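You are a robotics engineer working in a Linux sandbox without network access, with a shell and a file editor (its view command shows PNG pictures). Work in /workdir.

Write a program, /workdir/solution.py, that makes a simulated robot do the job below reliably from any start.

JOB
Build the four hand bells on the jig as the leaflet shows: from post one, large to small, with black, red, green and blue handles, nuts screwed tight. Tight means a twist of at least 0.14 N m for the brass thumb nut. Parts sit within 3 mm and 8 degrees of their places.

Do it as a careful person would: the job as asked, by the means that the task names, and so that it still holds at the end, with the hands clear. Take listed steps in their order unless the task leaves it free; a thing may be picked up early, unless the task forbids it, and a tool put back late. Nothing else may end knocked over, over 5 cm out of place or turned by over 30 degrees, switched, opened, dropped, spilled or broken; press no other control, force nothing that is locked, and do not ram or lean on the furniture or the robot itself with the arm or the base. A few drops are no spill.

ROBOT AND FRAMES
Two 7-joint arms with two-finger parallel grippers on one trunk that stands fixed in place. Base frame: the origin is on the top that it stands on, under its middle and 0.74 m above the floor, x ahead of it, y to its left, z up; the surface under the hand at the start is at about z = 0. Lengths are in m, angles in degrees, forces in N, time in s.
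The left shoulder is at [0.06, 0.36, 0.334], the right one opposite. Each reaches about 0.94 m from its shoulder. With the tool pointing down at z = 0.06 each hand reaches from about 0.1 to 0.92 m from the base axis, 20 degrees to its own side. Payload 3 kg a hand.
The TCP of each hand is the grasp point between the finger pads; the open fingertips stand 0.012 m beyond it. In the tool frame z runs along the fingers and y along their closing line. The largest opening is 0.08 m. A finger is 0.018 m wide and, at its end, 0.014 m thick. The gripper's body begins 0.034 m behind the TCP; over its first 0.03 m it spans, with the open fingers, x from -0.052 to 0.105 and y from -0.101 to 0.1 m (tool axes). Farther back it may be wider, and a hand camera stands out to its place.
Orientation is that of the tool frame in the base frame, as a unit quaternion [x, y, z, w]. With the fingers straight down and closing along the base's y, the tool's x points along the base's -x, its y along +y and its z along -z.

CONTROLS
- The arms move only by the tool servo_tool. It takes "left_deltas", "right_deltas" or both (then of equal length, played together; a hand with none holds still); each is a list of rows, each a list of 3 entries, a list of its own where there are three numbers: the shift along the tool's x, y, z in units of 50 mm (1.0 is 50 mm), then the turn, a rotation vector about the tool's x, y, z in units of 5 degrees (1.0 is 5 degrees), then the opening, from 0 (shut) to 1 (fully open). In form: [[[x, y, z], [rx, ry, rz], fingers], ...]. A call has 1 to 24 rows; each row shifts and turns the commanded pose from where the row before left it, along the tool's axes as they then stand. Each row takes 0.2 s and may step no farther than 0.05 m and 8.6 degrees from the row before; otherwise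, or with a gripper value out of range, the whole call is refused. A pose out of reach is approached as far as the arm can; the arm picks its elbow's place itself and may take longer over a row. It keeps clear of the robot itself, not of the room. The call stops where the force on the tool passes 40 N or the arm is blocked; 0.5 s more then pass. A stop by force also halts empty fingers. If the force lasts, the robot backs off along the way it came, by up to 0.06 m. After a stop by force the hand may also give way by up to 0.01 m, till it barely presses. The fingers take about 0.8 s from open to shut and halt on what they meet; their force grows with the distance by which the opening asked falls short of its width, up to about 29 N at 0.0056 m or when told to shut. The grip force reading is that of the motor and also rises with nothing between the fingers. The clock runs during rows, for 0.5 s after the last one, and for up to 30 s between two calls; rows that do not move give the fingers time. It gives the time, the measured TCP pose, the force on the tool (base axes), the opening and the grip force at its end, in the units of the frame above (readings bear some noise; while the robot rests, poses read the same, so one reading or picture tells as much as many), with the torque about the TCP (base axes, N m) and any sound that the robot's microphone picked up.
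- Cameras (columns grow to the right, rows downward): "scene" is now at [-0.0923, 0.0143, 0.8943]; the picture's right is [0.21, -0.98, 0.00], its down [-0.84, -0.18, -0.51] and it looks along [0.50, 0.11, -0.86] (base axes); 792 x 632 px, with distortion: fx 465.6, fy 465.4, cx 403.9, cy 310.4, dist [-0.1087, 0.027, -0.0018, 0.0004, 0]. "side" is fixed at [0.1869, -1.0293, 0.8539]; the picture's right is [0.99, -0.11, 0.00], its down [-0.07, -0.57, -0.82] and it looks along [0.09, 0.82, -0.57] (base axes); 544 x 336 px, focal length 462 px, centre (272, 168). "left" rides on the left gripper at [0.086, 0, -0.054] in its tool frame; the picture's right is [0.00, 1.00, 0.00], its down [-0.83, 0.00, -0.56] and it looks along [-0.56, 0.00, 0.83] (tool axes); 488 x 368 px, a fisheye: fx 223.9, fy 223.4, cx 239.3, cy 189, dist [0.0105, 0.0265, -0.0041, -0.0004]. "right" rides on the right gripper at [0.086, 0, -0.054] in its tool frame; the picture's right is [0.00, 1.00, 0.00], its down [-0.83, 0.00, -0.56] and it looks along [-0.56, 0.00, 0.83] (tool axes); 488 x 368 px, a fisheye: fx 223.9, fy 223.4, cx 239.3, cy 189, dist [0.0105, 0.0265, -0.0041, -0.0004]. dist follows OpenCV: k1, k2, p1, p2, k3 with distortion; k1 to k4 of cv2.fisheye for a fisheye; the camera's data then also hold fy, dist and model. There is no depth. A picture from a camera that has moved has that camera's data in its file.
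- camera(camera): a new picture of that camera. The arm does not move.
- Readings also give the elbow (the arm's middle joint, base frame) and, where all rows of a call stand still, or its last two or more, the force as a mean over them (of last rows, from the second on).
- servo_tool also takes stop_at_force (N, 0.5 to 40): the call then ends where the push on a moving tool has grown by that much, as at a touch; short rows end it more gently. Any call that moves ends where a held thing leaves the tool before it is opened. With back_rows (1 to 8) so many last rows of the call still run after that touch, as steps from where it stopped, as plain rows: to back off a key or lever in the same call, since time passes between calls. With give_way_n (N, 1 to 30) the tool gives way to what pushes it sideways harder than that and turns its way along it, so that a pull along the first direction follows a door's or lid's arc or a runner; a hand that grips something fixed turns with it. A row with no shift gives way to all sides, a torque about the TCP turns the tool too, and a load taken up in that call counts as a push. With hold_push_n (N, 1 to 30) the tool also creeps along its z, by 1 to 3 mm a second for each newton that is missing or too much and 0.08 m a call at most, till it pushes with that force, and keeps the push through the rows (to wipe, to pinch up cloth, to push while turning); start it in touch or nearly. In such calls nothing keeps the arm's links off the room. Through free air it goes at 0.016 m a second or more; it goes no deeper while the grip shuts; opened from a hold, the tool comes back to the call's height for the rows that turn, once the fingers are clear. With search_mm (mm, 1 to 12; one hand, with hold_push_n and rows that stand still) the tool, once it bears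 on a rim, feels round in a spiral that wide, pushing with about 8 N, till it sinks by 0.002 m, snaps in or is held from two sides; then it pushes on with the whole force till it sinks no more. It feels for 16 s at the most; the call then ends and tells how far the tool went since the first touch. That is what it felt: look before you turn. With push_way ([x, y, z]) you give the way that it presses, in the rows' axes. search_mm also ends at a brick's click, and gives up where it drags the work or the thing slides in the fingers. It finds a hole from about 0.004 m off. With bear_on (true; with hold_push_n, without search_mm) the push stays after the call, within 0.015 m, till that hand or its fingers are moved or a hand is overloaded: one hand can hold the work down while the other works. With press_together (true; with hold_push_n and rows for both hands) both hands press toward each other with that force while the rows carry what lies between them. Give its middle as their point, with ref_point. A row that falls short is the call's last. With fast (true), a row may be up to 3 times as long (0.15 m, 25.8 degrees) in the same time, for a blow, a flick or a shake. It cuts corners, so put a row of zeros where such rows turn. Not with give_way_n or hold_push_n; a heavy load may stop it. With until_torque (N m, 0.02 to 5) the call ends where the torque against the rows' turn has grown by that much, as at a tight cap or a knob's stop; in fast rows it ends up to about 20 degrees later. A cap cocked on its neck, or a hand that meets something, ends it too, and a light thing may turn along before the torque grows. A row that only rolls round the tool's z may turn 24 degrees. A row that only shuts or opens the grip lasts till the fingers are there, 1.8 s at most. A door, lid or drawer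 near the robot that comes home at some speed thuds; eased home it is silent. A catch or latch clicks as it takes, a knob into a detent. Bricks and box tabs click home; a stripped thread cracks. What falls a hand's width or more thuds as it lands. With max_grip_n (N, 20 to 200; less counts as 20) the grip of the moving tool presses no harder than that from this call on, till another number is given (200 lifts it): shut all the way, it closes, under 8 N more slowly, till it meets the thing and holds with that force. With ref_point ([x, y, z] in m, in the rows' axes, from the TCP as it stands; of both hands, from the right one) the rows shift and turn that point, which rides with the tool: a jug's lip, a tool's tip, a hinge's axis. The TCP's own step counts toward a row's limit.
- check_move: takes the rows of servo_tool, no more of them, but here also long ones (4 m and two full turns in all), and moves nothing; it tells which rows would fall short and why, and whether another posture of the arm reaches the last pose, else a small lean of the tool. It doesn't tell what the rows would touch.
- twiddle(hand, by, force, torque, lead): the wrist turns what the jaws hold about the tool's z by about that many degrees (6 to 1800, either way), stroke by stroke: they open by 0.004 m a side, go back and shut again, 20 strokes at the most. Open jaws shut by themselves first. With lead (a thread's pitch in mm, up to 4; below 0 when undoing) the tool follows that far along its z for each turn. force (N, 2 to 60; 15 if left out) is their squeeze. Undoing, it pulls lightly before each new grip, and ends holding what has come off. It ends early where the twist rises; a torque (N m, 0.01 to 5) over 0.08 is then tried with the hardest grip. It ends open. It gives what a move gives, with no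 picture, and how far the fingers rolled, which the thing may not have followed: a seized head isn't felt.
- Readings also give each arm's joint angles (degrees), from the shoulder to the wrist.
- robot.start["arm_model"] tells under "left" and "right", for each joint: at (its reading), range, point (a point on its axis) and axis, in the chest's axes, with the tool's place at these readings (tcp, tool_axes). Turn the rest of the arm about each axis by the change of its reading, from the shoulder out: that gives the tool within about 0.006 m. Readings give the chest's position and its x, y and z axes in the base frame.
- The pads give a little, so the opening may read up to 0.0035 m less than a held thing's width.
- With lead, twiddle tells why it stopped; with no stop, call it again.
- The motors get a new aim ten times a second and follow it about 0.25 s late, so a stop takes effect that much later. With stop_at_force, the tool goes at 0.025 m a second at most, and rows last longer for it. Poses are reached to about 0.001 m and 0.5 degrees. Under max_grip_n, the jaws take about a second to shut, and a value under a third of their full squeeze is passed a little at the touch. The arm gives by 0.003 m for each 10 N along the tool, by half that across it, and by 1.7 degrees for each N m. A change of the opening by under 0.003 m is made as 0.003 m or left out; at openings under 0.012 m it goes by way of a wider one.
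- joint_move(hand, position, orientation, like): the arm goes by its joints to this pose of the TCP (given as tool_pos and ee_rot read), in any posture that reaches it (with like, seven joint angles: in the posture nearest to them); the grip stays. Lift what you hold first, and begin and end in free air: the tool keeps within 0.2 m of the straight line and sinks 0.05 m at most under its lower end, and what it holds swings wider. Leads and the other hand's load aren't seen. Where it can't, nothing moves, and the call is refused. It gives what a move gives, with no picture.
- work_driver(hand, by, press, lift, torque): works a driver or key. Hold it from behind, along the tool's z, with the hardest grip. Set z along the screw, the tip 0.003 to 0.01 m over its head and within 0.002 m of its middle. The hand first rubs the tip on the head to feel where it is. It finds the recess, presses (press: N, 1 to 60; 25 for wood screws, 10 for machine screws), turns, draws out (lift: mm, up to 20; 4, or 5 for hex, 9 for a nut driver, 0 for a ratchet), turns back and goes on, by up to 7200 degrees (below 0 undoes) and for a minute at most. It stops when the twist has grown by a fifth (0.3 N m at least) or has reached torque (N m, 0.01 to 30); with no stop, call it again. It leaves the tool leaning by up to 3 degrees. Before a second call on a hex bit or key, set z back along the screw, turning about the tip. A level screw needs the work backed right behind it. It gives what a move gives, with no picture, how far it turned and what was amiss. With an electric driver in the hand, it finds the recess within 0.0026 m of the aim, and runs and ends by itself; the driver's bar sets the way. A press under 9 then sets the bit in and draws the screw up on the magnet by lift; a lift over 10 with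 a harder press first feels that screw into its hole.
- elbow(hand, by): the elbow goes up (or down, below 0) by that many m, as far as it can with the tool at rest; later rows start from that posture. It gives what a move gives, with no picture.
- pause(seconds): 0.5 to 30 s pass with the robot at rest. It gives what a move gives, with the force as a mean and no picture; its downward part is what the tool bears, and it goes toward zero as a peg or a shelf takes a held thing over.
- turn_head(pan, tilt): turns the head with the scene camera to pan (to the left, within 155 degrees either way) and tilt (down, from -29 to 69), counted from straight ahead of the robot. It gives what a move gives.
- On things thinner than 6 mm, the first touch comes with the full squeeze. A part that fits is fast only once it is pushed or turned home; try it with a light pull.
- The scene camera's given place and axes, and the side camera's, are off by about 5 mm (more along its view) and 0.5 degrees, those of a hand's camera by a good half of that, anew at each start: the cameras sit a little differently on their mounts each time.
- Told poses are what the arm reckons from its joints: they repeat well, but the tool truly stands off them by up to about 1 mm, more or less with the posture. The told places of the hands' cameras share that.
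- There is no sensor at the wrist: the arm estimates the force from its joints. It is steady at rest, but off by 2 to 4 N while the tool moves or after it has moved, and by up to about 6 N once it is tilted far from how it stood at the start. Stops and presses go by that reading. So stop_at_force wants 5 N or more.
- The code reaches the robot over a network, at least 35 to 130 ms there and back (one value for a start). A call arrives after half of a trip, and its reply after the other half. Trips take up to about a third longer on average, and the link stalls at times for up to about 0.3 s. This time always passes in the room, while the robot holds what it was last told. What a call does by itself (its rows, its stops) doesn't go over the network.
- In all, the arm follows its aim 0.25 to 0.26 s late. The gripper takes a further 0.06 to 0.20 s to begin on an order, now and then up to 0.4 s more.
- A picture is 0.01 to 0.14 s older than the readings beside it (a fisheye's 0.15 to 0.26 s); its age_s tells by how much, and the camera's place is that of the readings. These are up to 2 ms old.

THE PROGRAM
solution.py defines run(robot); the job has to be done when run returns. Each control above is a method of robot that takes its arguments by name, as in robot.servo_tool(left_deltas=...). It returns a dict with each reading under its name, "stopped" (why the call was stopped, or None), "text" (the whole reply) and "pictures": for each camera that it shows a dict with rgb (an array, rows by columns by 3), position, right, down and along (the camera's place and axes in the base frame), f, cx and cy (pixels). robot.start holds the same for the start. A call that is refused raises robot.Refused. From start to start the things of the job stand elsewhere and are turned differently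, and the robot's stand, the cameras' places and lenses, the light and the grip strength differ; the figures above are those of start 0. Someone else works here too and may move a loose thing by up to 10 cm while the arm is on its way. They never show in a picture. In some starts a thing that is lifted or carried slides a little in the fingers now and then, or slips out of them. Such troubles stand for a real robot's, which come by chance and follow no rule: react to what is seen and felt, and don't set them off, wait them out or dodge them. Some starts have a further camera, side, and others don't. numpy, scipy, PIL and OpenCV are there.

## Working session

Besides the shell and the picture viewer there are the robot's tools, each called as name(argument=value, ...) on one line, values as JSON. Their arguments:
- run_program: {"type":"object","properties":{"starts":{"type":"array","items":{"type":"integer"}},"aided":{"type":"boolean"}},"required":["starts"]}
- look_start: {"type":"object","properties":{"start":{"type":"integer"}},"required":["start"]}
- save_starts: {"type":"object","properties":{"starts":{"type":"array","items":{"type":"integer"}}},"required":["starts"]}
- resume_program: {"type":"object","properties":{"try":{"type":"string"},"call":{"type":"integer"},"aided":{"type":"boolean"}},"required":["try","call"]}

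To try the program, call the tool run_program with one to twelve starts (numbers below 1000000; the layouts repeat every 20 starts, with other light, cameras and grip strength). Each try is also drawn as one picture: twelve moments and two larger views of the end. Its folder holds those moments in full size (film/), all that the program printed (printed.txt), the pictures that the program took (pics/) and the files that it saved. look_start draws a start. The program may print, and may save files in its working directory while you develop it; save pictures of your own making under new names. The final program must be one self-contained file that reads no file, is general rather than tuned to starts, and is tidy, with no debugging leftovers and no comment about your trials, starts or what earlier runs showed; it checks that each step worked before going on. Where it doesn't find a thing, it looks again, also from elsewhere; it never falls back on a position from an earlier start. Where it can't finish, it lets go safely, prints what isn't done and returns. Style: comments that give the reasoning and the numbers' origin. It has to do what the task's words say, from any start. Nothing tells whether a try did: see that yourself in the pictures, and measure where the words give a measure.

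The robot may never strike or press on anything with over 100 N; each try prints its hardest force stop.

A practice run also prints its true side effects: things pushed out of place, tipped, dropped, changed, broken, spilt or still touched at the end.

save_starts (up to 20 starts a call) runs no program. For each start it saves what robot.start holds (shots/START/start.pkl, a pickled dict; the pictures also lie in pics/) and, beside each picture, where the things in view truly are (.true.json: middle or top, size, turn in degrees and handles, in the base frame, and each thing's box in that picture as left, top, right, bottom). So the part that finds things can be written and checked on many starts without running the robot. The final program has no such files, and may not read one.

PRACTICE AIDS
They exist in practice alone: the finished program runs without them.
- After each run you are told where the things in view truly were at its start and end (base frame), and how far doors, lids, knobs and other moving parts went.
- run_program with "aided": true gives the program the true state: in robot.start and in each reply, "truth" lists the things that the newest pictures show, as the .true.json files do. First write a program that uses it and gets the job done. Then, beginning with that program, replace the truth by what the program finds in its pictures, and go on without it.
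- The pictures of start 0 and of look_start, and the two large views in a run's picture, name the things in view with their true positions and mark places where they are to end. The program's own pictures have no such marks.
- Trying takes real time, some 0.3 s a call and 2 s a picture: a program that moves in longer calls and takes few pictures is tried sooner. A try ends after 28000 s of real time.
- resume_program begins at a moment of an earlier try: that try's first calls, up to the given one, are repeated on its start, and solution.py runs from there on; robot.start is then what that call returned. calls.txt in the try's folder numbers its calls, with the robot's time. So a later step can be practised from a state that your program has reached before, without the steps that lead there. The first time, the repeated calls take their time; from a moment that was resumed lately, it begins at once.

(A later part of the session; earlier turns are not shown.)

```bash
cd /workdir/dev; cat p1_core.py
```

```text
"""Builds four hand bells on their jig: rods, cups, ferrules, handles and nuts, as the leaflet shows.

Lengths are in metres and angles in degrees, in the base frame unless a comment says otherwise.
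"""
import math
import time
from dataclasses import dataclass, replace
from functools import cache, cached_property
from itertools import product

import cv2
import numpy as np
from scipy import ndimage
from scipy.optimize import least_squares, linear_sum_assignment
from scipy.spatial.transform import Rotation

MM = 0.001
UP = np.array([0.0, 0.0, 1.0])


class Trouble(Exception):
    """A step did not work out; the caller looks again and retries, or gives the step up."""


class Short(Trouble):
    """An arm did not get to where it was sent."""


class Missing(Trouble):
    """A search of the whole table found no part that a hand can take."""


# ---------------------------------------------------------------------------------- geometry

def unit(v):
    return v / np.linalg.norm(v, axis=-1, keepdims=True)


def heading(yaw):
    """The level unit vector at this angle from the base's x."""
    return np.array([math.cos(math.radians(yaw)), math.sin(math.radians(yaw)), 0.0])


def bearing(v):
    return math.degrees(math.atan2(v[1], v[0]))


def wrap(angle, period=360.0):
    return (angle + period / 2) % period - period / 2


def at(point, z):
    return np.array([point[0], point[1], z])


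def apart(a, b):
    """Distance as seen from above."""
    return math.hypot(a[0] - b[0], a[1] - b[1])


def hand_axes(yaw, pitch=0.0):
    """Tool axes (columns). At pitch 0 the fingers point down and the hand's camera faces `yaw`;
    a positive pitch turns the hand about its closing line so that the camera rises."""
    return Rotation.from_euler("yz", [pitch, yaw], degrees=True).as_matrix() @ np.diag([-1.0, 1.0, -1.0])


# -------------------------------------------------------------------------------- kinematics

# Link lengths and joint ranges as robot.start["arm_model"] lays them out.
UPPER_ARM, FOREARM, KNEE, WRIST_OFFSET, HAND_LENGTH = 0.316, 0.384, 0.0825, 0.088, 0.207
SHOULDER = {"left": np.array([0.06, 0.36, 0.334]), "right": np.array([0.06, -0.36, 0.334])}
# The fourth joint is kept above 45: the arm is straight, and can pull no more, at 27.
JOINT_LOW = np.array([-164, -99, -164, 45, -164, -33, -209])
JOINT_HIGH = np.array([164, 99, 164, 174, 164, 179, 119])


def angle_about(a, b, axis):
    return np.degrees(np.arctan2((np.cross(a, b) * axis).sum(-1), (a * b).sum(-1)))


def postures(side, point, axes):
    """Joint angles (rows) that reach a tool pose. The last joint is swept; it fixes the wrist's
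    centre, the triangle shoulder-elbow-wrist gives the elbow, and the joint axes give the rest."""
    mirror = 1 if side == "right" else -1
    q7 = np.tile(np.arange(JOINT_LOW[6], JOINT_HIGH[6], 3.0), 2)
    branch = np.repeat([1, -1], len(q7) // 2)
    roll = np.radians(q7 * mirror)[:, None]
    offset = -np.cos(roll) * axes[:, 0] + np.sin(roll) * axes[:, 1]
    axis6 = np.cross(offset, axes[:, 2])
    span = point - HAND_LENGTH * axes[:, 2] - WRIST_OFFSET * offset - SHOULDER[side]
    length, along = np.linalg.norm(span, axis=1), unit(span)
    upper, fore = math.hypot(UPPER_ARM, KNEE), math.hypot(FOREARM, KNEE)
    with np.errstate(invalid="ignore", divide="ignore"):
        inner = np.arccos((upper ** 2 + fore ** 2 - length ** 2) / (2 * upper * fore))
        q4 = np.pi - inner + math.atan2(KNEE, UPPER_ARM) + math.atan2(KNEE, FOREARM)
        slant = np.arcsin(upper * np.sin(inner) / length) + math.atan2(KNEE, FOREARM)
        share = (along * axis6).sum(1)
        across = unit(axis6 - share[:, None] * along)
        cosine = -share / np.sqrt(1 - share ** 2) / np.tan(slant)
        swing = cosine[:, None] * across + (branch * np.sqrt(1 - cosine ** 2))[:, None] * np.cross(along, across)
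    axis5 = np.cos(slant)[:, None] * along + np.sin(slant)[:, None] * swing
    axis4 = np.cross(along, swing)
    axis3 = np.cos(slant - q4)[:, None] * along + np.sin(slant - q4)[:, None] * swing
    q5, q6 = angle_about(axis4, axis6, axis5), angle_about(axis5, axes[:, 2], axis6)
    found = []
    for lean in (1, -1):
        q1 = np.arctan2(lean * axis3[:, 1], lean * axis3[:, 0])
        q2 = lean * np.arccos(np.clip(axis3[:, 2], -1, 1))
        q3 = angle_about(np.c_[-np.sin(q1), np.cos(q1), 0 * q1], axis4, axis3)
        found.append(np.c_[mirror * np.degrees(q1), np.degrees(q2), mirror * q3, np.degrees(q4), mirror * q5, q6, q7])
    found = np.vstack(found)
    return found[np.isfinite(found).all(1)]


def best_posture(side, point, axes):
    """The easiest elbow-up posture for a pose and its ease (higher is better), or (None, -inf)."""
    q = postures(side, point, axes)
    # A degree of the elbow's range is worth more travel of the hand than one of any other joint.
    room = (np.minimum(q - JOINT_LOW, JOINT_HIGH - q) * [1, 1, 1, 2.5, 1, 1, 1]).min(1)
    usable = (room > 8) & (abs(q[:, 2]) < 60) & (abs(q[:, 4]) < 75)
    if not usable.any():
        return None, -math.inf
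    ease = np.where(usable, np.minimum(room, 40) - 0.25 * abs(q[:, 2]) - 0.1 * abs(q[:, 4]), -math.inf)
    return q[ease.argmax()], ease.max()


# ------------------------------------------------------------------------------------ cameras

CAMERA_IN_TOOL = np.array([0.086, 0.0, -0.054])
CAMERA_AXES = np.array([[0, 1, 0], [-0.826, 0, -0.5636], [-0.5636, 0, 0.826]])  # right, down, along


class View:
    """A picture with its camera. `mount` corrects the told camera pose: a shift and a rotation
    vector (radians), both in the camera's own axes."""

    def __init__(self, picture, mount=np.zeros(6)):
        self.picture, self.mount = picture, mount
        self.rgb = np.asarray(picture["rgb"], np.float32)
        told = Rotation.from_matrix([picture["right"], picture["down"], picture["along"]]).as_matrix()
        self.axes = Rotation.from_rotvec(mount[3:]).as_matrix().T @ told
        self.eye = np.asarray(picture["position"], float) + mount[:3] @ told
        self.focal = np.array([picture["f"], picture.get("fy", picture["f"])])
        self.centre = np.array([picture["cx"], picture["cy"]])
        self.dist = np.asarray(picture.get("dist", np.zeros(5)), float)
        self.fisheye = picture.get("model") == "fisheye"
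        self.likenesses = {}

    def pixels(self, points):
        """Picture coordinates of points (any array with 3 in its last axis)."""
        c = (np.asarray(points) - self.eye) @ self.axes.T
        k = self.dist
        if self.fisheye:
            radius = np.hypot(c[..., 0], c[..., 1]) + 1e-12
            angle = np.arctan2(radius, c[..., 2])
            a2 = angle * angle
            scale = angle * (1 + a2 * (k[0] + a2 * (k[1] + a2 * (k[2] + a2 * k[3])))) / radius
            flat = c[..., :2] * scale[..., None]
        else:
            x, y = (np.clip(c[..., i] / np.maximum(c[..., 2], 1e-6), -2, 2) for i in (0, 1))
            r2 = x * x + y * y
            scale = 1 + r2 * (k[0] + r2 * (k[1] + r2 * k[4]))
            flat = np.stack([x * scale + 2 * k[2] * x * y + k[3] * (r2 + 2 * x * x),
                             y * scale + 2 * k[3] * x * y + k[2] * (r2 + 2 * y * y)], -1)
        return flat * self.focal + self.centre

    def sample(self, image, points):
        """Values of a picture-sized image at 3D points; 0 outside the picture."""
        uv = self.pixels(points).astype(np.float32)
        rows = uv.reshape(-1, uv.shape[-2], 2)
        values = cv2.remap(image, rows[..., 0], rows[..., 1], cv2.INTER_LINEAR)
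        return values.reshape(uv.shape[:-1] + image.shape[2:])

    @cached_property
    def clear(self):
        """1 where the picture shows the room: for a hand, inside the lens's circle and off the gripper."""
        rows, columns = np.indices(self.rgb.shape[:2])
        across, down = (columns - self.centre[0]) / self.focal[0], (rows - self.centre[1]) / self.focal[1]
        if not self.fisheye:
            return np.ones(rows.shape, np.float32)
        return ((np.hypot(across, down) < 1.03) & (down < np.where(abs(across) < 0.28, 0.52, 0.19))).astype(np.float32)

    @cached_property
    def tint(self):
        """Log red/green, log blue/green and log brightness, each relative to the table's wood.
        The wood is taken from the warmer of the bright pixels, which undoes the camera's cast."""
        logs = np.log(cv2.GaussianBlur(self.rgb, (0, 0), 0.7) + 8)
        tint = np.dstack([logs[..., 0] - logs[..., 1], logs[..., 2] - logs[..., 1], logs.mean(2)])
        pixels = tint[::2, ::2][self.clear[::2, ::2] > 0]
        pixels = pixels[pixels[:, 2] > np.quantile(pixels[:, 2], 0.45)]
        warmth = pixels[:, 0] - pixels[:, 1]
        low, high = np.quantile(warmth, [0.7, 0.92])
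        return tint - np.median(pixels[(warmth >= low) & (warmth <= high)], 0)

    @cached_property
    def slopes(self):
        """Change of each colour per pixel along the rows and columns, relative to the light there."""
        light = cv2.GaussianBlur(self.rgb.mean(2), (0, 0), 6)[..., None] + 15
        smooth = cv2.GaussianBlur(self.rgb, (0, 0), 0.7)
        return [cv2.Scharr(smooth, -1, *order) / 32 / light for order in ((1, 0), (0, 1))]


# --------------------------------------------------------------------------------------- arms

FULL_OPENING = 0.08
# At this height a held rod's clapper passes over the finished bells (0.17), and the wrist, which
# ends 0.29 behind the TCP, passes under the wall shelf and its lamp (0.63).
TRAVEL_Z = 0.27
TRAVEL_X = 0.5  # a swing stays this near, clear of the leaflet's top and of the wall
STILL = [0.0, 0.0, 0.0]


class Arm:
    """One arm. Rows of servo_tool add up on the commanded pose, so that pose is kept here as
    `point` and `axes`; `reached` is what the arm tells."""

    def __init__(self, robot, side):
        self.robot, self.side = robot, side
        self.reply = robot.start
        self.opening = self.reading("finger_gap")
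        self.mount = np.zeros(6)
        self.parked = False
        self.take_stock()

    def reading(self, name):
        return self.reply[f"{self.side}_{name}"]

    @property
    def reached(self):
        return np.array(self.reading("tool_pos"), float)

    def take_stock(self):
        self.point, self.axes = self.reached, Rotation.from_quat(self.reading("ee_rot")).as_matrix()

    def rows_to(self, point, axes, step):
        """Equal rows from the commanded pose to a new one (a row may turn 8.6 degrees at most)."""
        turn = Rotation.from_matrix(self.axes.T @ axes).as_rotvec()
        count = max(1, math.ceil(np.linalg.norm(point - self.point) / step), math.ceil(np.degrees(np.linalg.norm(turn)) / 8))
        grip = min(1.0, self.opening / FULL_OPENING)
        rows = []
        for i in range(count):
            frame = self.axes @ Rotation.from_rotvec(turn * i / count).as_matrix()
            shift = frame.T @ (point - self.point) / count
            rows.append([(shift / 0.05).tolist(), (np.degrees(turn / count) / 5).tolist(), grip])
        return rows

    def play(self, rows, **options):
        self.reply = self.robot.servo_tool(**{f"{self.side}_deltas": rows}, **options)
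        return self.reply["stopped"]

    def glide(self, point=None, axes=None, step=0.04, **options):
        """Moves the tool along a straight line. Returns whether a stop cut the move short."""
        point = self.point if point is None else np.asarray(point, float)
        axes = self.axes if axes is None else axes
        rows = self.rows_to(point, axes, step)
        stopped = any(self.play(rows[first:first + 24], **options) for first in range(0, len(rows), 24))
        if stopped:
            # The commanded pose stays on the line, about where the tool has come to.
            way = point - self.point
            point = self.point + way * ((self.reached - self.point) @ way) / (way @ way + 1e-12)
        self.take_stock()
        if np.linalg.norm(self.point - point) < 4 * MM and np.abs(self.axes - axes).max() < 0.03:
            self.point, self.axes = point, axes
        elif not stopped:
            raise Short(f"the {self.side} arm fell short of {np.round(point, 3)}")
        return stopped

    def move(self, point=None, axes=None):
        """A move that should meet nothing."""
        if self.glide(point, axes):
            raise Trouble(f"the {self.side} arm was stopped: {self.reply['stopped']}")

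    def centre_on(self, point, axes):
        """Goes to a point, then takes out what friction has left of the sideways error."""
        self.move(point, axes)
        miss = at(point - self.reached, 0)
        if np.linalg.norm(miss) > 0.4 * MM:
            self.move(self.point + miss)

    def lower_to(self, z, step=5 * MM):
        """Goes down gently. Returns whether the hand got there before it met something. The force
        reading is off by up to 4 N on the move, so a touch has to be twice that."""
        return not self.glide(at(self.point, z), step=step, stop_at_force=8)

    def set_fingers(self, opening):
        self.opening = opening
        self.play([[STILL, STILL, min(1.0, opening / FULL_OPENING)]])
        return self.reading("finger_gap")

    def pose_at(self, angles):
        """The tool's point and axes at these joint angles."""
        model = self.robot.start["arm_model"][self.side]
        point, axes = np.array(model["tcp"]), np.transpose(model["tool_axes"])
        for pivot, axis, turn in reversed(list(zip(model["point"], model["axis"], angles - model["at"]))):
            rotation = Rotation.from_rotvec(np.radians(turn) * np.array(axis)).as_matrix()
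            point, axes = pivot + rotation @ (point - pivot), rotation @ axes
        return point + self.robot.start["chest position"], axes

    def swing(self, point, axes, posture):
        """One move by the joints. Returns False if the robot refuses it."""
        try:
            self.reply = self.robot.joint_move(hand=self.side, position=point.tolist(), like=posture.tolist(),
                                               orientation=Rotation.from_matrix(axes).as_quat().tolist())
        except self.robot.Refused:
            return False
        self.point, self.axes = point, axes
        if self.reply["stopped"]:
            self.take_stock()
            raise Trouble(f"the {self.side} arm was stopped: {self.reply['stopped']}")
        return True

    def rise(self):
        try:
            if abs(self.point[2] - TRAVEL_Z) > MM:
                self.move(at(self.point, TRAVEL_Z))
        except Short:
            # Close to its base the arm folds up on the way; farther out it has room.
            self.move(at(self.point + 0.08 * heading(bearing(self.point - SHOULDER[self.side])), TRAVEL_Z))

    def go(self, point, axes):
        """Goes to a pose by way of the travel height, in the best posture for it. A long move by the
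        joints bulges up and outward, so it is cut into short ones whose ends are drawn back in."""
        high = at(point, TRAVEL_Z)
        posture = best_posture(self.side, high, axes)[0]
        if posture is None:
            raise Trouble(f"the {self.side} arm cannot reach {np.round(point, 3)}")
        self.rise()
        first = np.array(self.reading("joint angles"))
        count = math.ceil((abs(posture - first) / [45, 25, 45, 25, 45, 30, 360]).max())
        for angles in np.linspace(first, posture, count + 1)[1:-1]:
            (x, y, _), between = self.pose_at(angles)
            self.swing(np.array([min(x, TRAVEL_X), y, TRAVEL_Z]), between, angles)
        if not self.swing(high, axes, posture):
            raise Trouble(f"the {self.side} arm finds no way to {np.round(point, 3)}")
        self.move(point)

    def look(self):
        # A fisheye's picture is up to 0.26 s old, so the arm has to have been at rest that long.
        time.sleep(0.4)
        return View(self.robot.camera(camera=self.side)["pictures"][self.side], self.mount)


def viewpoint(target, distance, yaw, lean, pitch):
    """Tool pose that puts the hand's camera `distance` from a target, seeing it toward `yaw`
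    at `lean` from straight down."""
    axes = hand_axes(yaw, pitch)
    sight = math.sin(math.radians(lean)) * heading(yaw) - math.cos(math.radians(lean)) * UP
    return target - distance * sight - axes @ CAMERA_IN_TOOL, axes
```

```bash
cd /workdir/dev; cat p2_fit.py p3_shapes.py
```

```text
# ------------------------------------------------------------------- fitting outlines to edges

def level_grid(centre, half, pitch):
    """Points of a level square grid; its columns run along the base's x, its rows along y."""
    steps = np.arange(-round(half / pitch), round(half / pitch) + 1) * pitch
    return centre + np.stack([*np.meshgrid(steps, steps), np.zeros((len(steps), len(steps)))], -1)


def polygon(corners, spacing=1 * MM):
    """An outline (points and their tangents) along a closed polygon."""
    points, tangents = [], []
    for start, end in zip(corners, np.roll(corners, -1, 0)):
        count = max(1, round(np.linalg.norm(end - start) / spacing))
        points.append(start + np.outer((np.arange(count) + 0.5) / count, end - start))
        tangents.append(np.tile(unit(end - start), (count, 1)))
    return np.vstack(points), np.vstack(tangents)


def rectangle(centre, yaw, length, width, spacing=1 * MM):
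    corners = [(-1, -1), (1, -1), (1, 1), (-1, 1)]
    return polygon(np.array([centre + (a * length * heading(yaw) + b * width * heading(yaw + 90)) / 2
                             for a, b in corners]), spacing)


def circle(centre, radius, count=48):
    angle = np.linspace(0, 2 * np.pi, count, endpoint=False)
    ring = np.c_[np.cos(angle), np.sin(angle), 0 * angle]
    return centre + radius * ring, np.cross(UP, ring)


def joined(*outlines):
    return tuple(np.vstack(column) for column in zip(*outlines))


def edge_strength(view, outline, shifts):
    """For each shift of an outline: how sharply the picture changes across it, from 0 to 1."""
    points, tangents = outline
    along = unit(view.pixels(points + 0.1 * MM * tangents) - view.pixels(points))
    moved = points + shifts[:, None]
    slope_x, slope_y = (view.sample(slopes, moved) for slopes in view.slopes)
    across = slope_x * along[:, 1:] - slope_y * along[:, :1]
    # Saturating, so that a highlight's edge counts no more than a plain one.
    return np.tanh(np.linalg.norm(across, axis=2) / 0.3).mean(1)


def fit_shift(pairs, reach, plane=np.eye(3)[:2]):
    """The shift within `plane` that lays outlines best on the edges of their views, and the
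    strength of those edges. `pairs` holds (view, outline)."""
    best = np.zeros(3)
    for half, pitch in ((reach, 0.5 * MM), (0.5 * MM, 0.1 * MM)):
        shifts = best + level_grid(np.zeros(3), half, pitch).reshape(-1, 3)[:, :2] @ plane
        strength = np.mean([edge_strength(view, outline, shifts) for view, outline in pairs], 0)
        best = shifts[strength.argmax()]
    return best, strength.max()


# The outline of a dark pad of the open gripper as the hand's camera sees it, in tool axes.
PAD = np.array([[8.8, 49.0, 9.4], [8.8, 39.6, 9.4], [-8.8, 40.1, 9.4],
                [-8.8, 40.1, -5.8], [-8.8, 48.3, -6.1], [8.8, 48.7, -5.8]]) * MM


def fit_mount(views):
    """Finds the error of a hand camera's told pose from where it sees the two open pads. That
    makes it right at the TCP, where it matters. Also returns how clear the pads' edges were."""
    # The mean of several pictures keeps the pads and washes out what lies behind them.
    picture = dict(views[-1].picture, rgb=np.mean([view.rgb for view in views], 0))
    told = View(picture)
    axes = told.axes.T @ CAMERA_AXES
    outlines = [polygon(told.eye + (PAD * [1, side, 1] - CAMERA_IN_TOOL) @ axes.T) for side in (-1, 1)]
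    middles = np.array([points.mean(0) for points, _ in outlines])
    likely_error = np.array([2 * MM, 2 * MM, 5 * MM, 0.004, 0.004, 0.004])  # from the cameras' data
    mount = np.zeros(6)
    for reach in (10 * MM, 2 * MM, 1 * MM):
        view = View(picture, mount)
        shifts, strengths = zip(*(fit_shift([(view, outline)], reach, axes.T[1:]) for outline in outlines))
        seen = view.pixels(middles + shifts)

        def misses(x):
            return np.r_[(View(picture, x * likely_error).pixels(middles) - seen).ravel() / 0.1, x]

        mount = least_squares(misses, np.zeros(6)).x * likely_error
    return mount, min(strengths)
# ---------------------------------------------------------------------------------- the parts

class Shape:
    """A turned part. `profile` lists (height, radius) in mm; `rings` the circles on it that show
    from above, such as its bore."""

    def __init__(self, name, colour, profile, rings=()):
        self.name, self.colour = name, colour
        self.profile = np.array(profile, float) * MM
        self.rings = np.array(rings, float).reshape(-1, 2) * MM
        self.height, self.radius = self.profile.max(0)
        # On its side, its axis dips by the angle (radians) that brings its weight lowest.
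        dips = np.radians(np.arange(-20, 20, 0.25))
        self.dip = min(dips, key=lambda dip: ((self.profile - [0.4 * self.height, 0]) @ [math.sin(dip), math.cos(dip)]).max())

    def radius_at(self, height):
        return np.interp(height, *self.profile.T)

    def outline(self, view, base):
        """The edges that a camera sees of the part standing on `base`. Seen from the camera,
        level circles stay circles on a level plane, so the silhouette is the rim of their union."""
        heights = np.union1d(self.profile[:, 0], np.arange(0, self.height, 1.5 * MM))
        radii = self.radius_at(heights)
        points, tangents = joined(*(circle(base + h * UP, r, 60) for h, r in zip(heights, radii)))
        drop = view.eye[2] - base[2] - heights
        flat = (points - view.eye)[:, :2] / (view.eye[2] - points[:, 2:])
        centres = (base - view.eye)[:2] / drop[:, None]
        depth = (radii / drop - np.linalg.norm(flat[:, None] - centres, axis=2)).max(1) * drop.mean()
        rim = np.flatnonzero(depth < 0.02 * MM)
        # Keep one point for each millimetre of the rim.
        rim = rim[np.unique((flat[rim] * drop.mean() / MM).round(), axis=0, return_index=True)[1]]
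        return joined((points[rim], tangents[rim]), *(circle(base + h * UP, r, 40) for h, r in self.rings))


def cup_shape(name, height, mouth, waist):
    profile = [(0, mouth), (2, mouth - 0.5), (0.18 * height, 0.45 * waist + 0.55 * mouth), (0.4 * height, waist + 0.5),
               (0.86 * height, waist), (0.92 * height, 0.8 * waist), (0.97 * height, 0.5 * waist), (height, 2.6)]
    return Shape(name, "brass", profile, [(height, 2.6)])


CUPS = [cup_shape(f"{size} cup", 49 - 4 * i, 29.25 - 2.65 * i, 19.8 - 1.0 * i)
        for i, size in enumerate(("largest", "large", "small", "smallest"))]
FERRULE = Shape("ferrule", "copper", [(0, 8.9), (10, 8.9)], [(10, 8.9), (10, 3)])
HANDLES = [Shape(f"{colour} handle", colour, [(0, 8.7), (3, 8.7), (12, 6.8), (20, 7.5), (30, 9.6), (40, 10.3), (47, 10), (52, 9)], [(52, 3)])
           for colour in ("black", "red", "green", "blue")]
NUT = Shape("nut", "brass", [(0, 10.4), (11, 10.4), (11.1, 5), (14, 6.3), (17, 7), (20, 6.3), (22.5, 4.3), (25, 1)])
# The rod from its collar up; its square shank and its clapper hang 35 mm under the collar.
ROD = Shape("rod", "steel", [(0, 10.5), (2, 10.5), (2.1, 2.5), (75.5, 2.5), (77, 1.2)], [(2, 10.5)])
SHANK_WIDTH, SHANK_LENGTH, ROD_HANG = 0.012, 0.013, 0.035
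# A rod that has fallen shows its shank as well.
FALLEN_ROD = Shape("rod", "steel", [(0, 7), (12.9, 7), *(ROD.profile + [SHANK_LENGTH, 0]) / MM])


def shaft_outline(view, tip, length):
    """The edges of the last stretch of a standing rod, up to its rounded tip."""
    shaft = Shape("shaft", None, [(0, 2.5), (length / MM - 1.5, 2.5), (length / MM, 1.2)])
    return shaft.outline(view, tip - length * UP)


def shank_outline(view, base, yaw):
    """The edges that a level view shows of a hanging rod's shank, which ends at `base`, and of its collar."""
    corners = sorted((base + SHANK_WIDTH / math.sqrt(2) * heading(yaw + turn) for turn in range(45, 360, 90)),
                     key=lambda corner: apart(corner, view.eye))
    rim = 10.5 * MM * heading(bearing(base - view.eye) + 90)
    collar = base + SHANK_LENGTH * UP + np.array([rim, -rim, 2 * MM * UP - rim, 2 * MM * UP + rim])
    return joined(polygon(collar), *(polygon(np.array([corner, corner + SHANK_LENGTH * UP])) for corner in corners[:3]),
                  *(polygon(np.array([corners[0], corner]), 2 * MM) for corner in corners[1:3]))


@dataclass(eq=False)
class Part:
    """A part somewhere: `base` is the middle of its lower face and `axis` points to its top."""
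    shape: Shape
    base: np.ndarray
    axis: np.ndarray

    @property
    def tilt(self):
        return math.degrees(math.acos(np.clip(self.axis[2], -1, 1)))

    @property
    def upright(self):
        return self.tilt < 0.5

    @property
    def middle(self):
        return self.base + self.axis * self.shape.height / 2

    @property
    def top(self):
        return self.base + self.axis * self.shape.height

    def turned_to(self, axis):
        """The part turned about its middle."""
        return Part(self.shape, self.middle - unit(axis) * self.shape.height / 2, unit(axis))

    def moved(self, shift):
        return replace(self, base=self.base + shift)

    def overlaps(self, other):
        return apart(self.middle, other.middle) < 0.8 * (self.shape.radius + other.shape.radius)

    def seen_from(self, point, axes):
        """The same part in the axes of a tool at this pose."""
        return Part(self.shape, axes.T @ (self.base - point), axes.T @ self.axis)

    def carried(self, point, axes):
        """Undoes seen_from."""
        return Part(self.shape, point + axes @ self.base, axes @ self.axis)

    def hoops(self):
        """Points on the part's surface: one circle for each entry of its profile."""
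        across = unit(np.cross(self.axis, [0.3, 0.5, 0.8]))
        ring = circle(np.zeros(3), 1, 24)[0] @ [across, np.cross(self.axis, across), self.axis]
        return np.array([self.base + height * self.axis + radius * ring for height, radius in self.shape.profile])


@dataclass
class Frame:
    """A rectangular thing on the table; its length runs toward `yaw`."""
    centre: np.ndarray
    yaw: float
    length: float
    width: float

    def point(self, along, across, z):
        return at(self.centre + along * heading(self.yaw) + across * heading(self.yaw + 90), z)

    def holds(self, point, margin=0.0):
        offset = point - self.centre
        return ((abs(offset @ heading(self.yaw)) < self.length / 2 + margin)
                & (abs(offset @ heading(self.yaw + 90)) < self.width / 2 + margin))

    def outline(self, z, inset=0.0):
        return rectangle(at(self.centre, z), self.yaw, self.length - 2 * inset, self.width - 2 * inset, 4 * MM)

    def reversed(self):
        return replace(self, yaw=self.yaw + 180)


# Sizes of the fixtures, measured in pictures. A tray's length runs toward its pegs or rod holders.
JIG_SIZE, PLATE_TOP, POST_TOP = (0.33, 0.084), 0.022, 0.070
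POST_SPACING, POST_WIDTH, SOCKET_WIDTH = 0.078, 0.018, 0.0135
CUP_TRAY_SIZE, SMALL_TRAY_SIZE = (0.257, 0.218), (0.220, 0.234)
TRAY_FLOOR, RIM_TOP, RIM_WIDTH = 0.006, 0.0145, 0.005
HOLDERS, HOLDER_TOP, HOLDER_WIDTH = [(0.095, (i - 1.5) * 0.05) for i in range(4)], 0.046, 0.024
PEGS, PEG_TOP = [(0.068, (i - 1.5) * 0.051) for i in range(4)], 0.021
LEAFLET_SLOPE, LEAFLET_TOP, CLOTH_TOP = 1.75, 0.265, 0.1
STAND_FRONT = 0.1  # how far ahead the foot of the head's pole reaches


def post_top(jig, index):
    """The jig's length runs from post one (index 0) to post four."""
    return jig.point((index - 1.5) * POST_SPACING, 0, POST_TOP)


def post_outline(jig, index):
    return joined(*(rectangle(post_top(jig, index), jig.yaw, side, side) for side in (POST_WIDTH, SOCKET_WIDTH)))


def holders_outline(tray):
    return joined(*(rectangle(tray.point(*place, HOLDER_TOP), tray.yaw, side, side)
                    for place in HOLDERS for side in (HOLDER_WIDTH, SOCKET_WIDTH)))


def jig_outline(jig):
    return joined(jig.outline(PLATE_TOP), *(post_outline(jig, index) for index in range(4)))


def tray_outline(tray):
    """The edges of the rim's shaded inner wall; its outer edge is wood on wood and hardly shows."""
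    return joined(tray.outline(RIM_TOP, RIM_WIDTH), tray.outline(TRAY_FLOOR, RIM_WIDTH))
```

```bash
cd /workdir/dev; cat p4_see.py
```

```text
# ------------------------------------------------------------------------------ finding things

CLUTTER_CELL = 0.02
FAIR_FIT = 0.3
SEARCH_HALF = 0.2  # parts are looked for this far around the middle of an overview


def ramp(values, low, high):
    return np.clip((values - low) / (high - low), 0, 1)


def likeness(view, colour):
    """How much each pixel looks like a material, from 0 to 1. The bounds lie midway between the
    material's tint (see View.tint) and that of whatever on the table looks most like it."""
    if colour not in view.likenesses:
        red, blue, light = np.moveaxis(view.tint, 2, 0)

        def close_to(red_there, blue_there, reach):
            return ramp(np.hypot(red - red_there, blue - blue_there), reach, reach / 2)

        rule = {
            "wood": lambda: ramp(red - blue, -0.09, -0.03) * ramp(abs(red), 0.3, 0.2),
            "jig": lambda: close_to(-0.17, 0.25, 0.13) * ramp(light, -1.0, -0.8),
            "felt": lambda: close_to(-0.22, 0.5, 0.25),
            "card": lambda: close_to(-0.06, 0.055, 0.07),
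            "brass": lambda: ramp(-blue - 0.8 * abs(red - 0.02), 0.08, 0.24),
            "copper": lambda: ramp(red + 0.5 * np.minimum(blue + 0.1, 0), 0.12, 0.22) * ramp(red, 0.55, 0.45),
            "steel": lambda: close_to(-0.08, 0.16, 0.2) * ramp(blue - red, 0.07, 0.15),
            # The lamp's glare on a handle's top turns black to grey and red to pink.
            "black": lambda: ramp(light, -0.35, -0.75) * close_to(-0.07, 0.1, 0.22),
            "red": lambda: ramp(red + np.minimum(blue + 0.05, 0), 0.25, 0.4),
            "green": lambda: ramp(-red, 0.22, 0.36) * ramp(-blue, -0.1, 0),
            "blue": lambda: ramp(blue, 0.3, 0.45) * ramp(-red, 0.05, 0.15),
        }[colour]
        view.likenesses[colour] = (rule() * view.clear).astype(np.float32)
    return view.likenesses[colour]


def find_frame(view, colour, size, z, around, reach):
    """The rectangle that has the most of a colour inside and wood around it, or None. The bar is
    low, since the robot's own shoulder can hide half of a tray from the head."""
    pitch = 4 * MM
    grid = level_grid(at(around, z), reach + 0.2, pitch)
    coloured, wooden = (view.sample(likeness(view, name), grid) for name in (colour, "wood"))
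    coloured *= grid[..., 0] > STAND_FRONT
    offsets = level_grid(np.zeros(3), 0.2, pitch)
    best, frame = 0.2, None
    for yaw in range(-90, 90, 2):
        beyond = np.maximum(abs(offsets @ heading(yaw)) - size[0] / 2, abs(offsets @ heading(yaw + 90)) - size[1] / 2)
        inside, outside = (cv2.matchTemplate(image, np.float32(mask / mask.sum()), cv2.TM_CCORR) for image, mask in (
            (coloured, beyond < -RIM_WIDTH), (1 + wooden - coloured, (beyond > -RIM_WIDTH) & (beyond < 0.012))))
        _, score, _, (column, row) = cv2.minMaxLoc(inside * outside)
        if score > best:
            best, frame = score, Frame(at(grid[row + len(offsets) // 2, column + len(offsets) // 2], 0), yaw, *size)
    return frame


def refit_frame(views, frame, outline, reach):
    """Moves and turns a frame till its outline lies on the edges. Also returns their strength."""
    for turns, pitch, reach in ((np.arange(-4, 4.1, 1), 1.5 * MM, reach), (np.arange(-0.6, 0.61, 0.2), 0.5 * MM, 1.5 * MM)):
        shifts = level_grid(np.zeros(3), reach, pitch).reshape(-1, 3)
        strength = np.array([np.mean([edge_strength(view, outline(replace(frame, yaw=frame.yaw + turn)), shifts)
                                      for view in views], 0) for turn in turns])
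        turn, shift = np.unravel_index(strength.argmax(), strength.shape)
        frame = replace(frame, centre=frame.centre + shifts[shift], yaw=frame.yaw + turns[turn])
    return frame, strength.max()


def digit_contrast(view, jig):
    """How much the four places of the digits stand out on the long side of the jig that faces a view."""
    side = np.sign((view.eye - jig.centre) @ heading(jig.yaw + 90))

    def light(along):
        spots = [jig.point(along + a * MM, side * jig.width / 2, z * MM) for a in range(-4, 5) for z in range(5, 15)]
        return view.sample(view.tint[..., 2].copy(), np.array(spots)).mean()

    places = (np.arange(4) - 1.5) * POST_SPACING
    return np.median([light(place) - (light(place - 0.015) + light(place + 0.015)) / 2 for place in places])


def find_tray(views, colour, size, fittings, around):
    """A tray near a place, with its length toward the end that has the fittings, and the strength
    of its edges."""
    roughs = [rough for view in views if (rough := find_frame(view, colour, size, TRAY_FLOOR, around, 0.15))]
    if not roughs:
        return None, 0.0
    # The trays are nearly square, so only the edges tell their length from their width.
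    tray, strength = max((refit_frame(views, replace(rough, yaw=rough.yaw + turn), tray_outline, 9 * MM)
                          for rough in roughs for turn in (0, 90)), key=lambda result: result[1])

    def floor_showing(frame):
        spots = np.array([circle(frame.point(*place, TRAY_FLOOR + 4 * MM), 1.5 * MM, 8)[0] for place in fittings])
        return np.median(np.mean([view.sample(likeness(view, colour), spots) for view in views], (0, 2)))

    return min(tray, tray.reversed(), key=floor_showing), strength


def find_clutter(view, fixtures):
    """Cells of the table (middle and height) that are covered by something large. One picture tells
    no heights, so each patch is taken to rise steeply from its near edge: as high as the leaflet if it
    runs on to the wall, else as high as a heaped cloth."""
    pitch = 4 * MM
    # Nearer than x = 0.38 the robot's own arms fill the head's picture, and beyond 0.7 the wall does.
    grid = level_grid(np.array([0.38 + 0.8, 0.15, 0]), 0.8, pitch)[:, :round(0.32 / pitch)]
    covered = view.sample(view.clear - np.maximum(likeness(view, "wood"), likeness(view, "card") * (view.tint[..., 2] > 0.1)), grid) > 0.5
    for fixture in fixtures:
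        covered &= ~fixture.holds(grid, 0.015)
    # Small parts drop out, and then the gaps that pale paper leaves are filled.
    for operation, size in ((cv2.MORPH_CLOSE, 0.012), (cv2.MORPH_OPEN, 0.05), (cv2.MORPH_CLOSE, 0.08)):
        covered = cv2.morphologyEx(np.uint8(covered), operation, disc(size / pitch))
    heights = np.minimum(LEAFLET_SLOPE * (np.cumsum(covered, 1) * pitch + CLUTTER_CELL), np.where(covered[:, -1:], LEAFLET_TOP, CLOTH_TOP)) * covered
    # The head sees the leaflet's top up to 0.05 to the side of where it is.
    beside = ndimage.maximum_filter1d(heights, round(0.1 / pitch), axis=0)
    heights = np.where(beside > CLOTH_TOP, beside, heights)
    step = round(CLUTTER_CELL / pitch)
    cells = np.dstack([grid[..., :2], heights])[::step, ::step]
    return cells[cells[..., 2] > 0]


def fit_standing(views, shape, base, reach):
    """A part standing near `base`, and the strength of its edges."""
    shift, strength = fit_shift([(view, shape.outline(view, base)) for view in views], reach)
    return Part(shape, base + shift, UP), strength


def silhouette(part, eye, origin, half, pitch):
    """The part's mask on the level grid around `origin`, as cast from a camera's place."""
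    hoops = part.hoops()
    flat = eye + (hoops - eye) * (eye[2] - origin[2]) / (eye[2] - hoops[..., 2:])
    cells = ((flat - origin)[..., :2] / pitch + half) * 16
    mask = np.zeros((2 * half + 1, 2 * half + 1), np.uint8)
    for pair in zip(cells, cells[1:]):
        cv2.fillConvexPoly(mask, cv2.convexHull(np.vstack(pair).round().astype(np.int32)), 1, shift=4)
    return mask.astype(np.float32)


def lying(shape, middle, floor, yaw, lean=0):
    """A part on its side on a flat floor, or with its top raised by `lean` from there."""
    part = Part(shape, middle - shape.height / 2 * UP, UP).turned_to(heading(yaw) + math.tan(math.radians(lean) - shape.dip) * UP)
    return part.moved((floor - part.hoops()[..., 2].min()) * UP)


def disc(diameter):
    size = 2 * round(diameter / 2) + 1
    return cv2.getStructuringElement(cv2.MORPH_ELLIPSE, (size, size))


def colour_map(view, colour, grid):
    """A colour's likeness on a level grid, with gaps of up to 6 mm (highlights, bores) filled in."""
    pitch = grid[0, 1, 0] - grid[0, 0, 0]
    return cv2.morphologyEx(view.sample(likeness(view, colour), grid), cv2.MORPH_CLOSE, disc(6 * MM / pitch))


def edge_layers(slope_x, slope_y, weight):
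    """Edges as vectors at twice their angle. The product of two such is positive where the edges
    run alike, whichever side is the lighter, and averages to nothing over a pattern."""
    doubled = ((slope_x + 1j * slope_y) ** 2).sum(2)
    doubled *= weight / (abs(doubled) + 1e-12)
    return doubled.real, doubled.imag


def evidence(view, colour, grid):
    """A view's colour and edges on a level grid. What is hidden counts as half coloured."""
    clear = view.sample(view.clear, grid)
    slopes = np.stack([view.sample(slopes, grid) for slopes in view.slopes], -1)
    along_x, along_y = ((slopes * step[:, :, None]).sum(3) for step in np.gradient(view.pixels(grid), axis=(1, 0)))
    sharpness = np.tanh(np.linalg.norm(slopes, axis=(2, 3)) / 0.3) * clear
    return np.float32(np.dstack([colour_map(view, colour, grid) + (1 - clear) / 2, *edge_layers(along_x, along_y, sharpness)]))


def template(inside, pitch):
    """Weights for `evidence` that score a silhouette: half by the colour's share inside it less that
    in a 3 mm band around it, and half by the edges along its rim. A perfect fit would score 1."""
    band = cv2.dilate(inside, disc(6 * MM / pitch)) - inside
    along_y, along_x = np.gradient(inside[..., None], axis=(0, 1))
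    rim = np.hypot(along_x, along_y)[..., 0]
    return np.float32(np.dstack([inside / inside.sum() - band / band.sum(), *edge_layers(along_x, along_y, rim / rim.sum())]) / 2)


class Matcher:
    """Scores poses of a part near `first`, each at its best level shift of up to `reach`."""

    def __init__(self, views, first, reach):
        size = max(first.shape.height, 2 * first.shape.radius)
        self.views, self.origin = views, first.middle
        self.pitch = 1 * MM if size > 0.03 else 0.5 * MM
        self.half, self.slack = round((0.8 * size + 0.01) / self.pitch), round(reach / self.pitch)
        grid = level_grid(self.origin, (self.half + self.slack) * self.pitch, self.pitch)
        self.layers = [evidence(view, first.shape.colour, grid) for view in views]

    def scores(self, part):
        """The fit at each shift."""
        masks = (silhouette(part, view.eye, self.origin, self.half, self.pitch) for view in self.views)
        return np.mean([cv2.matchTemplate(layers, template(mask, self.pitch), cv2.TM_CCORR) for layers, mask in zip(self.layers, masks)], 0)

    def best(self, parts):
        """The best of several poses and its fit."""
        results = []
        for part in parts:
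            part = part.moved(at(self.origin - part.middle, 0))
            _, fit, _, (column, row) = cv2.minMaxLoc(self.scores(part))
            results.append((part.moved(np.array([column - self.slack, row - self.slack, 0]) * self.pitch), fit))
        return max(results, key=lambda result: result[1])


def fit_lying(views, guess, floor):
    """The way of lying on the floor near a guess that fits best, and that fit."""
    part = guess
    for turns, reach in ((range(0, 360, 20), 10 * MM), (range(-12, 13, 2), 3 * MM)):
        poses = [lying(part.shape, part.middle, floor, bearing(part.axis) + turn) for turn in turns]
        part, fit = Matcher(views, poses[0], reach).best(poses)
    return part, fit


def fit_propped(views, part):
    """Tilts, turns and raises a part for as long as it fits better: it may lean on something."""
    fit = 0.0
    for step in (1, 0.5, 0.25):
        matcher, gained = Matcher(views, part, 8 * MM), True
        while gained:
            across = unit(np.cross(part.axis, UP + 0.01))
            tilts = min(0.3, 0.015 / part.shape.height) * step * np.array([across, np.cross(across, part.axis)])
            near = [pose for sign in (-1, 1) for pose in (part.moved(sign * step * 6 * MM * UP), *map(part.turned_to, part.axis + sign * tilts))]
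            best, best_fit = matcher.best([part] + [pose for pose in near if -3 * MM < pose.hoops()[..., 2].min() < HOLDER_TOP])
            part, fit, gained = best, best_fit, best_fit > fit + 0.002
    return part, fit


def fit_pose(views, guess, floor, thorough):
    """The pose of a part near a guess, and its fit. A thorough fit also tries poses that lean on
    something, and takes one if it is clearly better than any on the flat floor."""
    flat = [fit_lying(views, guess, floor)]
    if guess.shape is not FALLEN_ROD:
        standing = Part(guess.shape, at(guess.middle, floor), UP)
        flat.append(Matcher(views, standing, 10 * MM).best([standing]))
    part, fit = max(flat, key=lambda result: result[1])
    if not thorough or fit > 2 * FAIR_FIT or (fit < 0.4 * FAIR_FIT and guess.upright):
        return part, fit
    yaw = bearing(flat[0][0].axis)
    starts = [flat[-1][0] if guess.upright else guess,
              *(lying(guess.shape, flat[0][0].middle, floor, yaw + turn, lean) for turn, lean in ((0, 0), (0, 22), (180, 0)))]
    propped, propped_fit = max((fit_propped(views, start) for start in starts), key=lambda result: result[1])
    return (propped, propped_fit) if propped_fit > fit + 0.06 else (part, fit)


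def peaks(score, grid, least, spacing):
    """The points of a grid where a score peaks, the highest first."""
    top = (score > least) & (score == ndimage.maximum_filter(score, round(spacing / (grid[0, 1, 0] - grid[0, 0, 0]))))
    return grid[top][np.argsort(-score[top])][:24]


def colour_spots(views, shape, z, centre):
    """Places where the views agree on about as much of a part's colour as the part has."""
    pitch = 1.5 * MM
    grid = level_grid(at(centre, z), SEARCH_HALF, pitch)
    amount = sum(colour_map(view, shape.colour, grid) for view in views)
    amount /= np.maximum(1, sum(view.sample(view.clear, grid) for view in views))
    # A surround that has the colour too marks something larger than the part.
    near, around = (cv2.GaussianBlur(amount, (0, 0), share * shape.radius / pitch) for share in (0.6, 2))
    return peaks(near - around, grid, 0.25, 2 * shape.radius)


def bore_spots(views, z, centre):
    """Places where the views agree on a dark hole in a lighter ring. That finds a standing
    ferrule even where its top mirrors the lamp and shows no colour."""
    grid = level_grid(at(centre, z), SEARCH_HALF, 1 * MM)
    depths = []
    for view in views:
        light = cv2.GaussianBlur(view.sample(view.tint[..., 2].copy(), grid), (0, 0), 1)
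        ring = np.zeros((13, 13), np.uint8)
        cv2.circle(ring, (6, 6), 6, 1)
        depths.append(np.where(view.sample(view.clear, grid) > 0.5, cv2.erode(light, ring) - light, np.nan))
    return peaks(np.nan_to_num(np.fmin.reduce(depths)), grid, 0.08, 0.016)


def least_fit(shape):
    """A true part's fit is above this, and a false one's below. Thin steel shows least."""
    return 0.8 * FAIR_FIT if shape is FALLEN_ROD else FAIR_FIT


def distinct(found, floor_under):
    """The parts with a fair fit, the best first and one for each place. A piece of a large part can
    pass for a ferrule, so those have the last claim."""
    ALL[:] = found
    parts = []
    for part, fit in sorted(found, key=lambda result: (result[0].shape is FERRULE, -result[1])):
        if fit > least_fit(part.shape) and floor_under(part.middle) is not None and not any(part.overlaps(other) for other in parts):
            parts.append(part)
    return parts


def find_parts(views, shapes, wanted, centre, floor_under):
    """The loose parts of these shapes around a place, the clearest first. `floor_under` gives the
    height that a part would rest at, or None where no loose part can be."""
    found = []

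    def places(spots):
        return [at(spot, floor_under(spot)) for spot in spots if floor_under(spot) is not None]

    cups = [shape for shape in CUPS if shape in shapes]
    if cups:
        # A standing cup's skirt mirrors the felt, so only its dome has colour, and only edges tell its size.
        spots = places(colour_spots(views, cups[-1], 0.035, centre))
        fits = [[fit_standing(views, shape, spot, 7 * MM) for shape in cups] for spot in spots]
        fits = [row if max(fit for _, fit in row) > 0.6 else [fit_pose(views, Part(shape, spot, UP), spot[2], True) for shape in cups]
                for spot, row in zip(spots, fits)]
        strengths = np.array([[fit for _, fit in row] for row in fits]).reshape(-1, len(cups))
        found += [fits[row][column] for row, column in zip(*linear_sum_assignment(-strengths))]
    if FERRULE in shapes:
        for spot in places(bore_spots(views, 0.014, centre)):
            part, strength = fit_standing(views, FERRULE, spot, 3 * MM)
            top = circle(part.top, 6 * MM)[0]
            # Handles have a bore too, and a nut's knurls can look like one.
            others = max(np.mean([view.sample(likeness(view, other.colour), top) for view in views]) for other in (NUT, *HANDLES))
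            coppery = max(view.sample(np.maximum(likeness(view, "copper"), ramp(view.tint[..., 2], 0.2, 0.4)), top).mean() for view in views)
            if strength > 0.4 and others < 0.25 < coppery:
                found.append((part, strength))
    for shape in (NUT, *HANDLES, FERRULE):
        for z in ((0.015, 0.045) if shape in HANDLES else (0.015,)) if shape in shapes else ():
            for spot in places(colour_spots(views, shape, z, centre)):
                if all(apart(spot, part.middle) > 0.012 or part.shape is not shape or fit < 1.3 * FAIR_FIT for part, fit in found):
                    found.append(fit_pose(views, Part(shape, spot, UP), spot[2], shape is wanted))
    return distinct(found, floor_under)


ALL = []
def socket_covered(views, top):
    """Whether a rod's collar covers the socket of a post or holder. An empty socket has under a
    quarter of the table's brightness, and a collar over a half."""
    light = np.mean([view.sample(view.tint[..., 2].copy(), circle(top, 3 * MM, 12)[0]) for view in views])
    log("socket", light)
    return light > math.log(0.38)


def find_rods(views, tray):
    """The rods that stand in the tray's holders."""
    rods = [fit_standing(views, ROD, tray.point(*place, HOLDER_TOP), 4 * MM)[0] for place in HOLDERS]
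    return [rod for rod in rods if socket_covered(views, rod.base)
            and fit_shift([(view, shaft_outline(view, rod.top, 0.05)) for view in views], 1 * MM)[1] > 0.22]


def find_fallen_rods(views, floor_under):
    """The rods that lie about or lean on something, the clearest first. Two views agree on so thin a
    thing only at its true height, so each view is searched alone, and its offers are fitted in both."""
    yaws, found = np.arange(0, 360, 5), []
    for view, lean in product(views, (0, 25, 50)):
        poses = [lying(FALLEN_ROD, view.eye, TRAY_FLOOR, yaw, lean) for yaw in yaws]
        matcher = Matcher([view], poses[0], SEARCH_HALF)
        scores = np.array([matcher.scores(pose) for pose in poses])
        # The best direction at each place rides along as the grid's third entry.
        grid = np.dstack([level_grid(view.eye, SEARCH_HALF, matcher.pitch)[..., :2], yaws[scores.argmax(0)]])
        for *spot, yaw in peaks(scores.max(0), grid, 0.7 * FAIR_FIT, 0.04)[:3]:
            if (floor := floor_under(at(spot, 0))) is not None:
                found.append(fit_pose(views, lying(FALLEN_ROD, at(spot, 0), floor, yaw, lean), floor, True))
    return distinct(found, floor_under)


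def fit_shank(view, base):
    """Where the shank of a held, hanging rod ends, near `base`; how it is turned; and the strength of its edges."""
    ahead = bearing(base - view.eye)
    offsets = np.array(list(product(np.arange(-3, 3.1, 1), np.arange(-1.5, 1.6, 0.3), np.arange(-6, 6.1, 0.4)))) * MM
    shifts = offsets @ [heading(ahead), heading(ahead + 90), UP]
    yaws = np.arange(0, 90, 3)
    strength = np.array([edge_strength(view, shank_outline(view, base, yaw), shifts) for yaw in yaws])
    yaw, shift = np.unravel_index(strength.argmax(), strength.shape)
    return base + shifts[shift], yaws[yaw], strength.max()


def recognise(view, part, reach):
    """The standing part as a close view shows it, up to `reach` from where it is expected, or None."""
    seen, strength = fit_standing([view], part.shape, part.base, reach)
    if part.shape is ROD:
        log("recognise", part, seen, strength)
        return seen if socket_covered([view], seen.base) and strength > 0.25 else None
    crown = seen.base + 0.8 * part.shape.height * UP
    share = view.sample(likeness(view, part.shape.colour), level_grid(crown, 0.5 * part.shape.radius, 1 * MM)).mean()
    log("recognise", part, seen, strength, share)
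    # Bright metal may mirror away its colour, but then its edges are sharp.
    return seen if strength > 0.3 and (share > 0.25 or (part.shape is FERRULE and strength > 0.6)) else None
```

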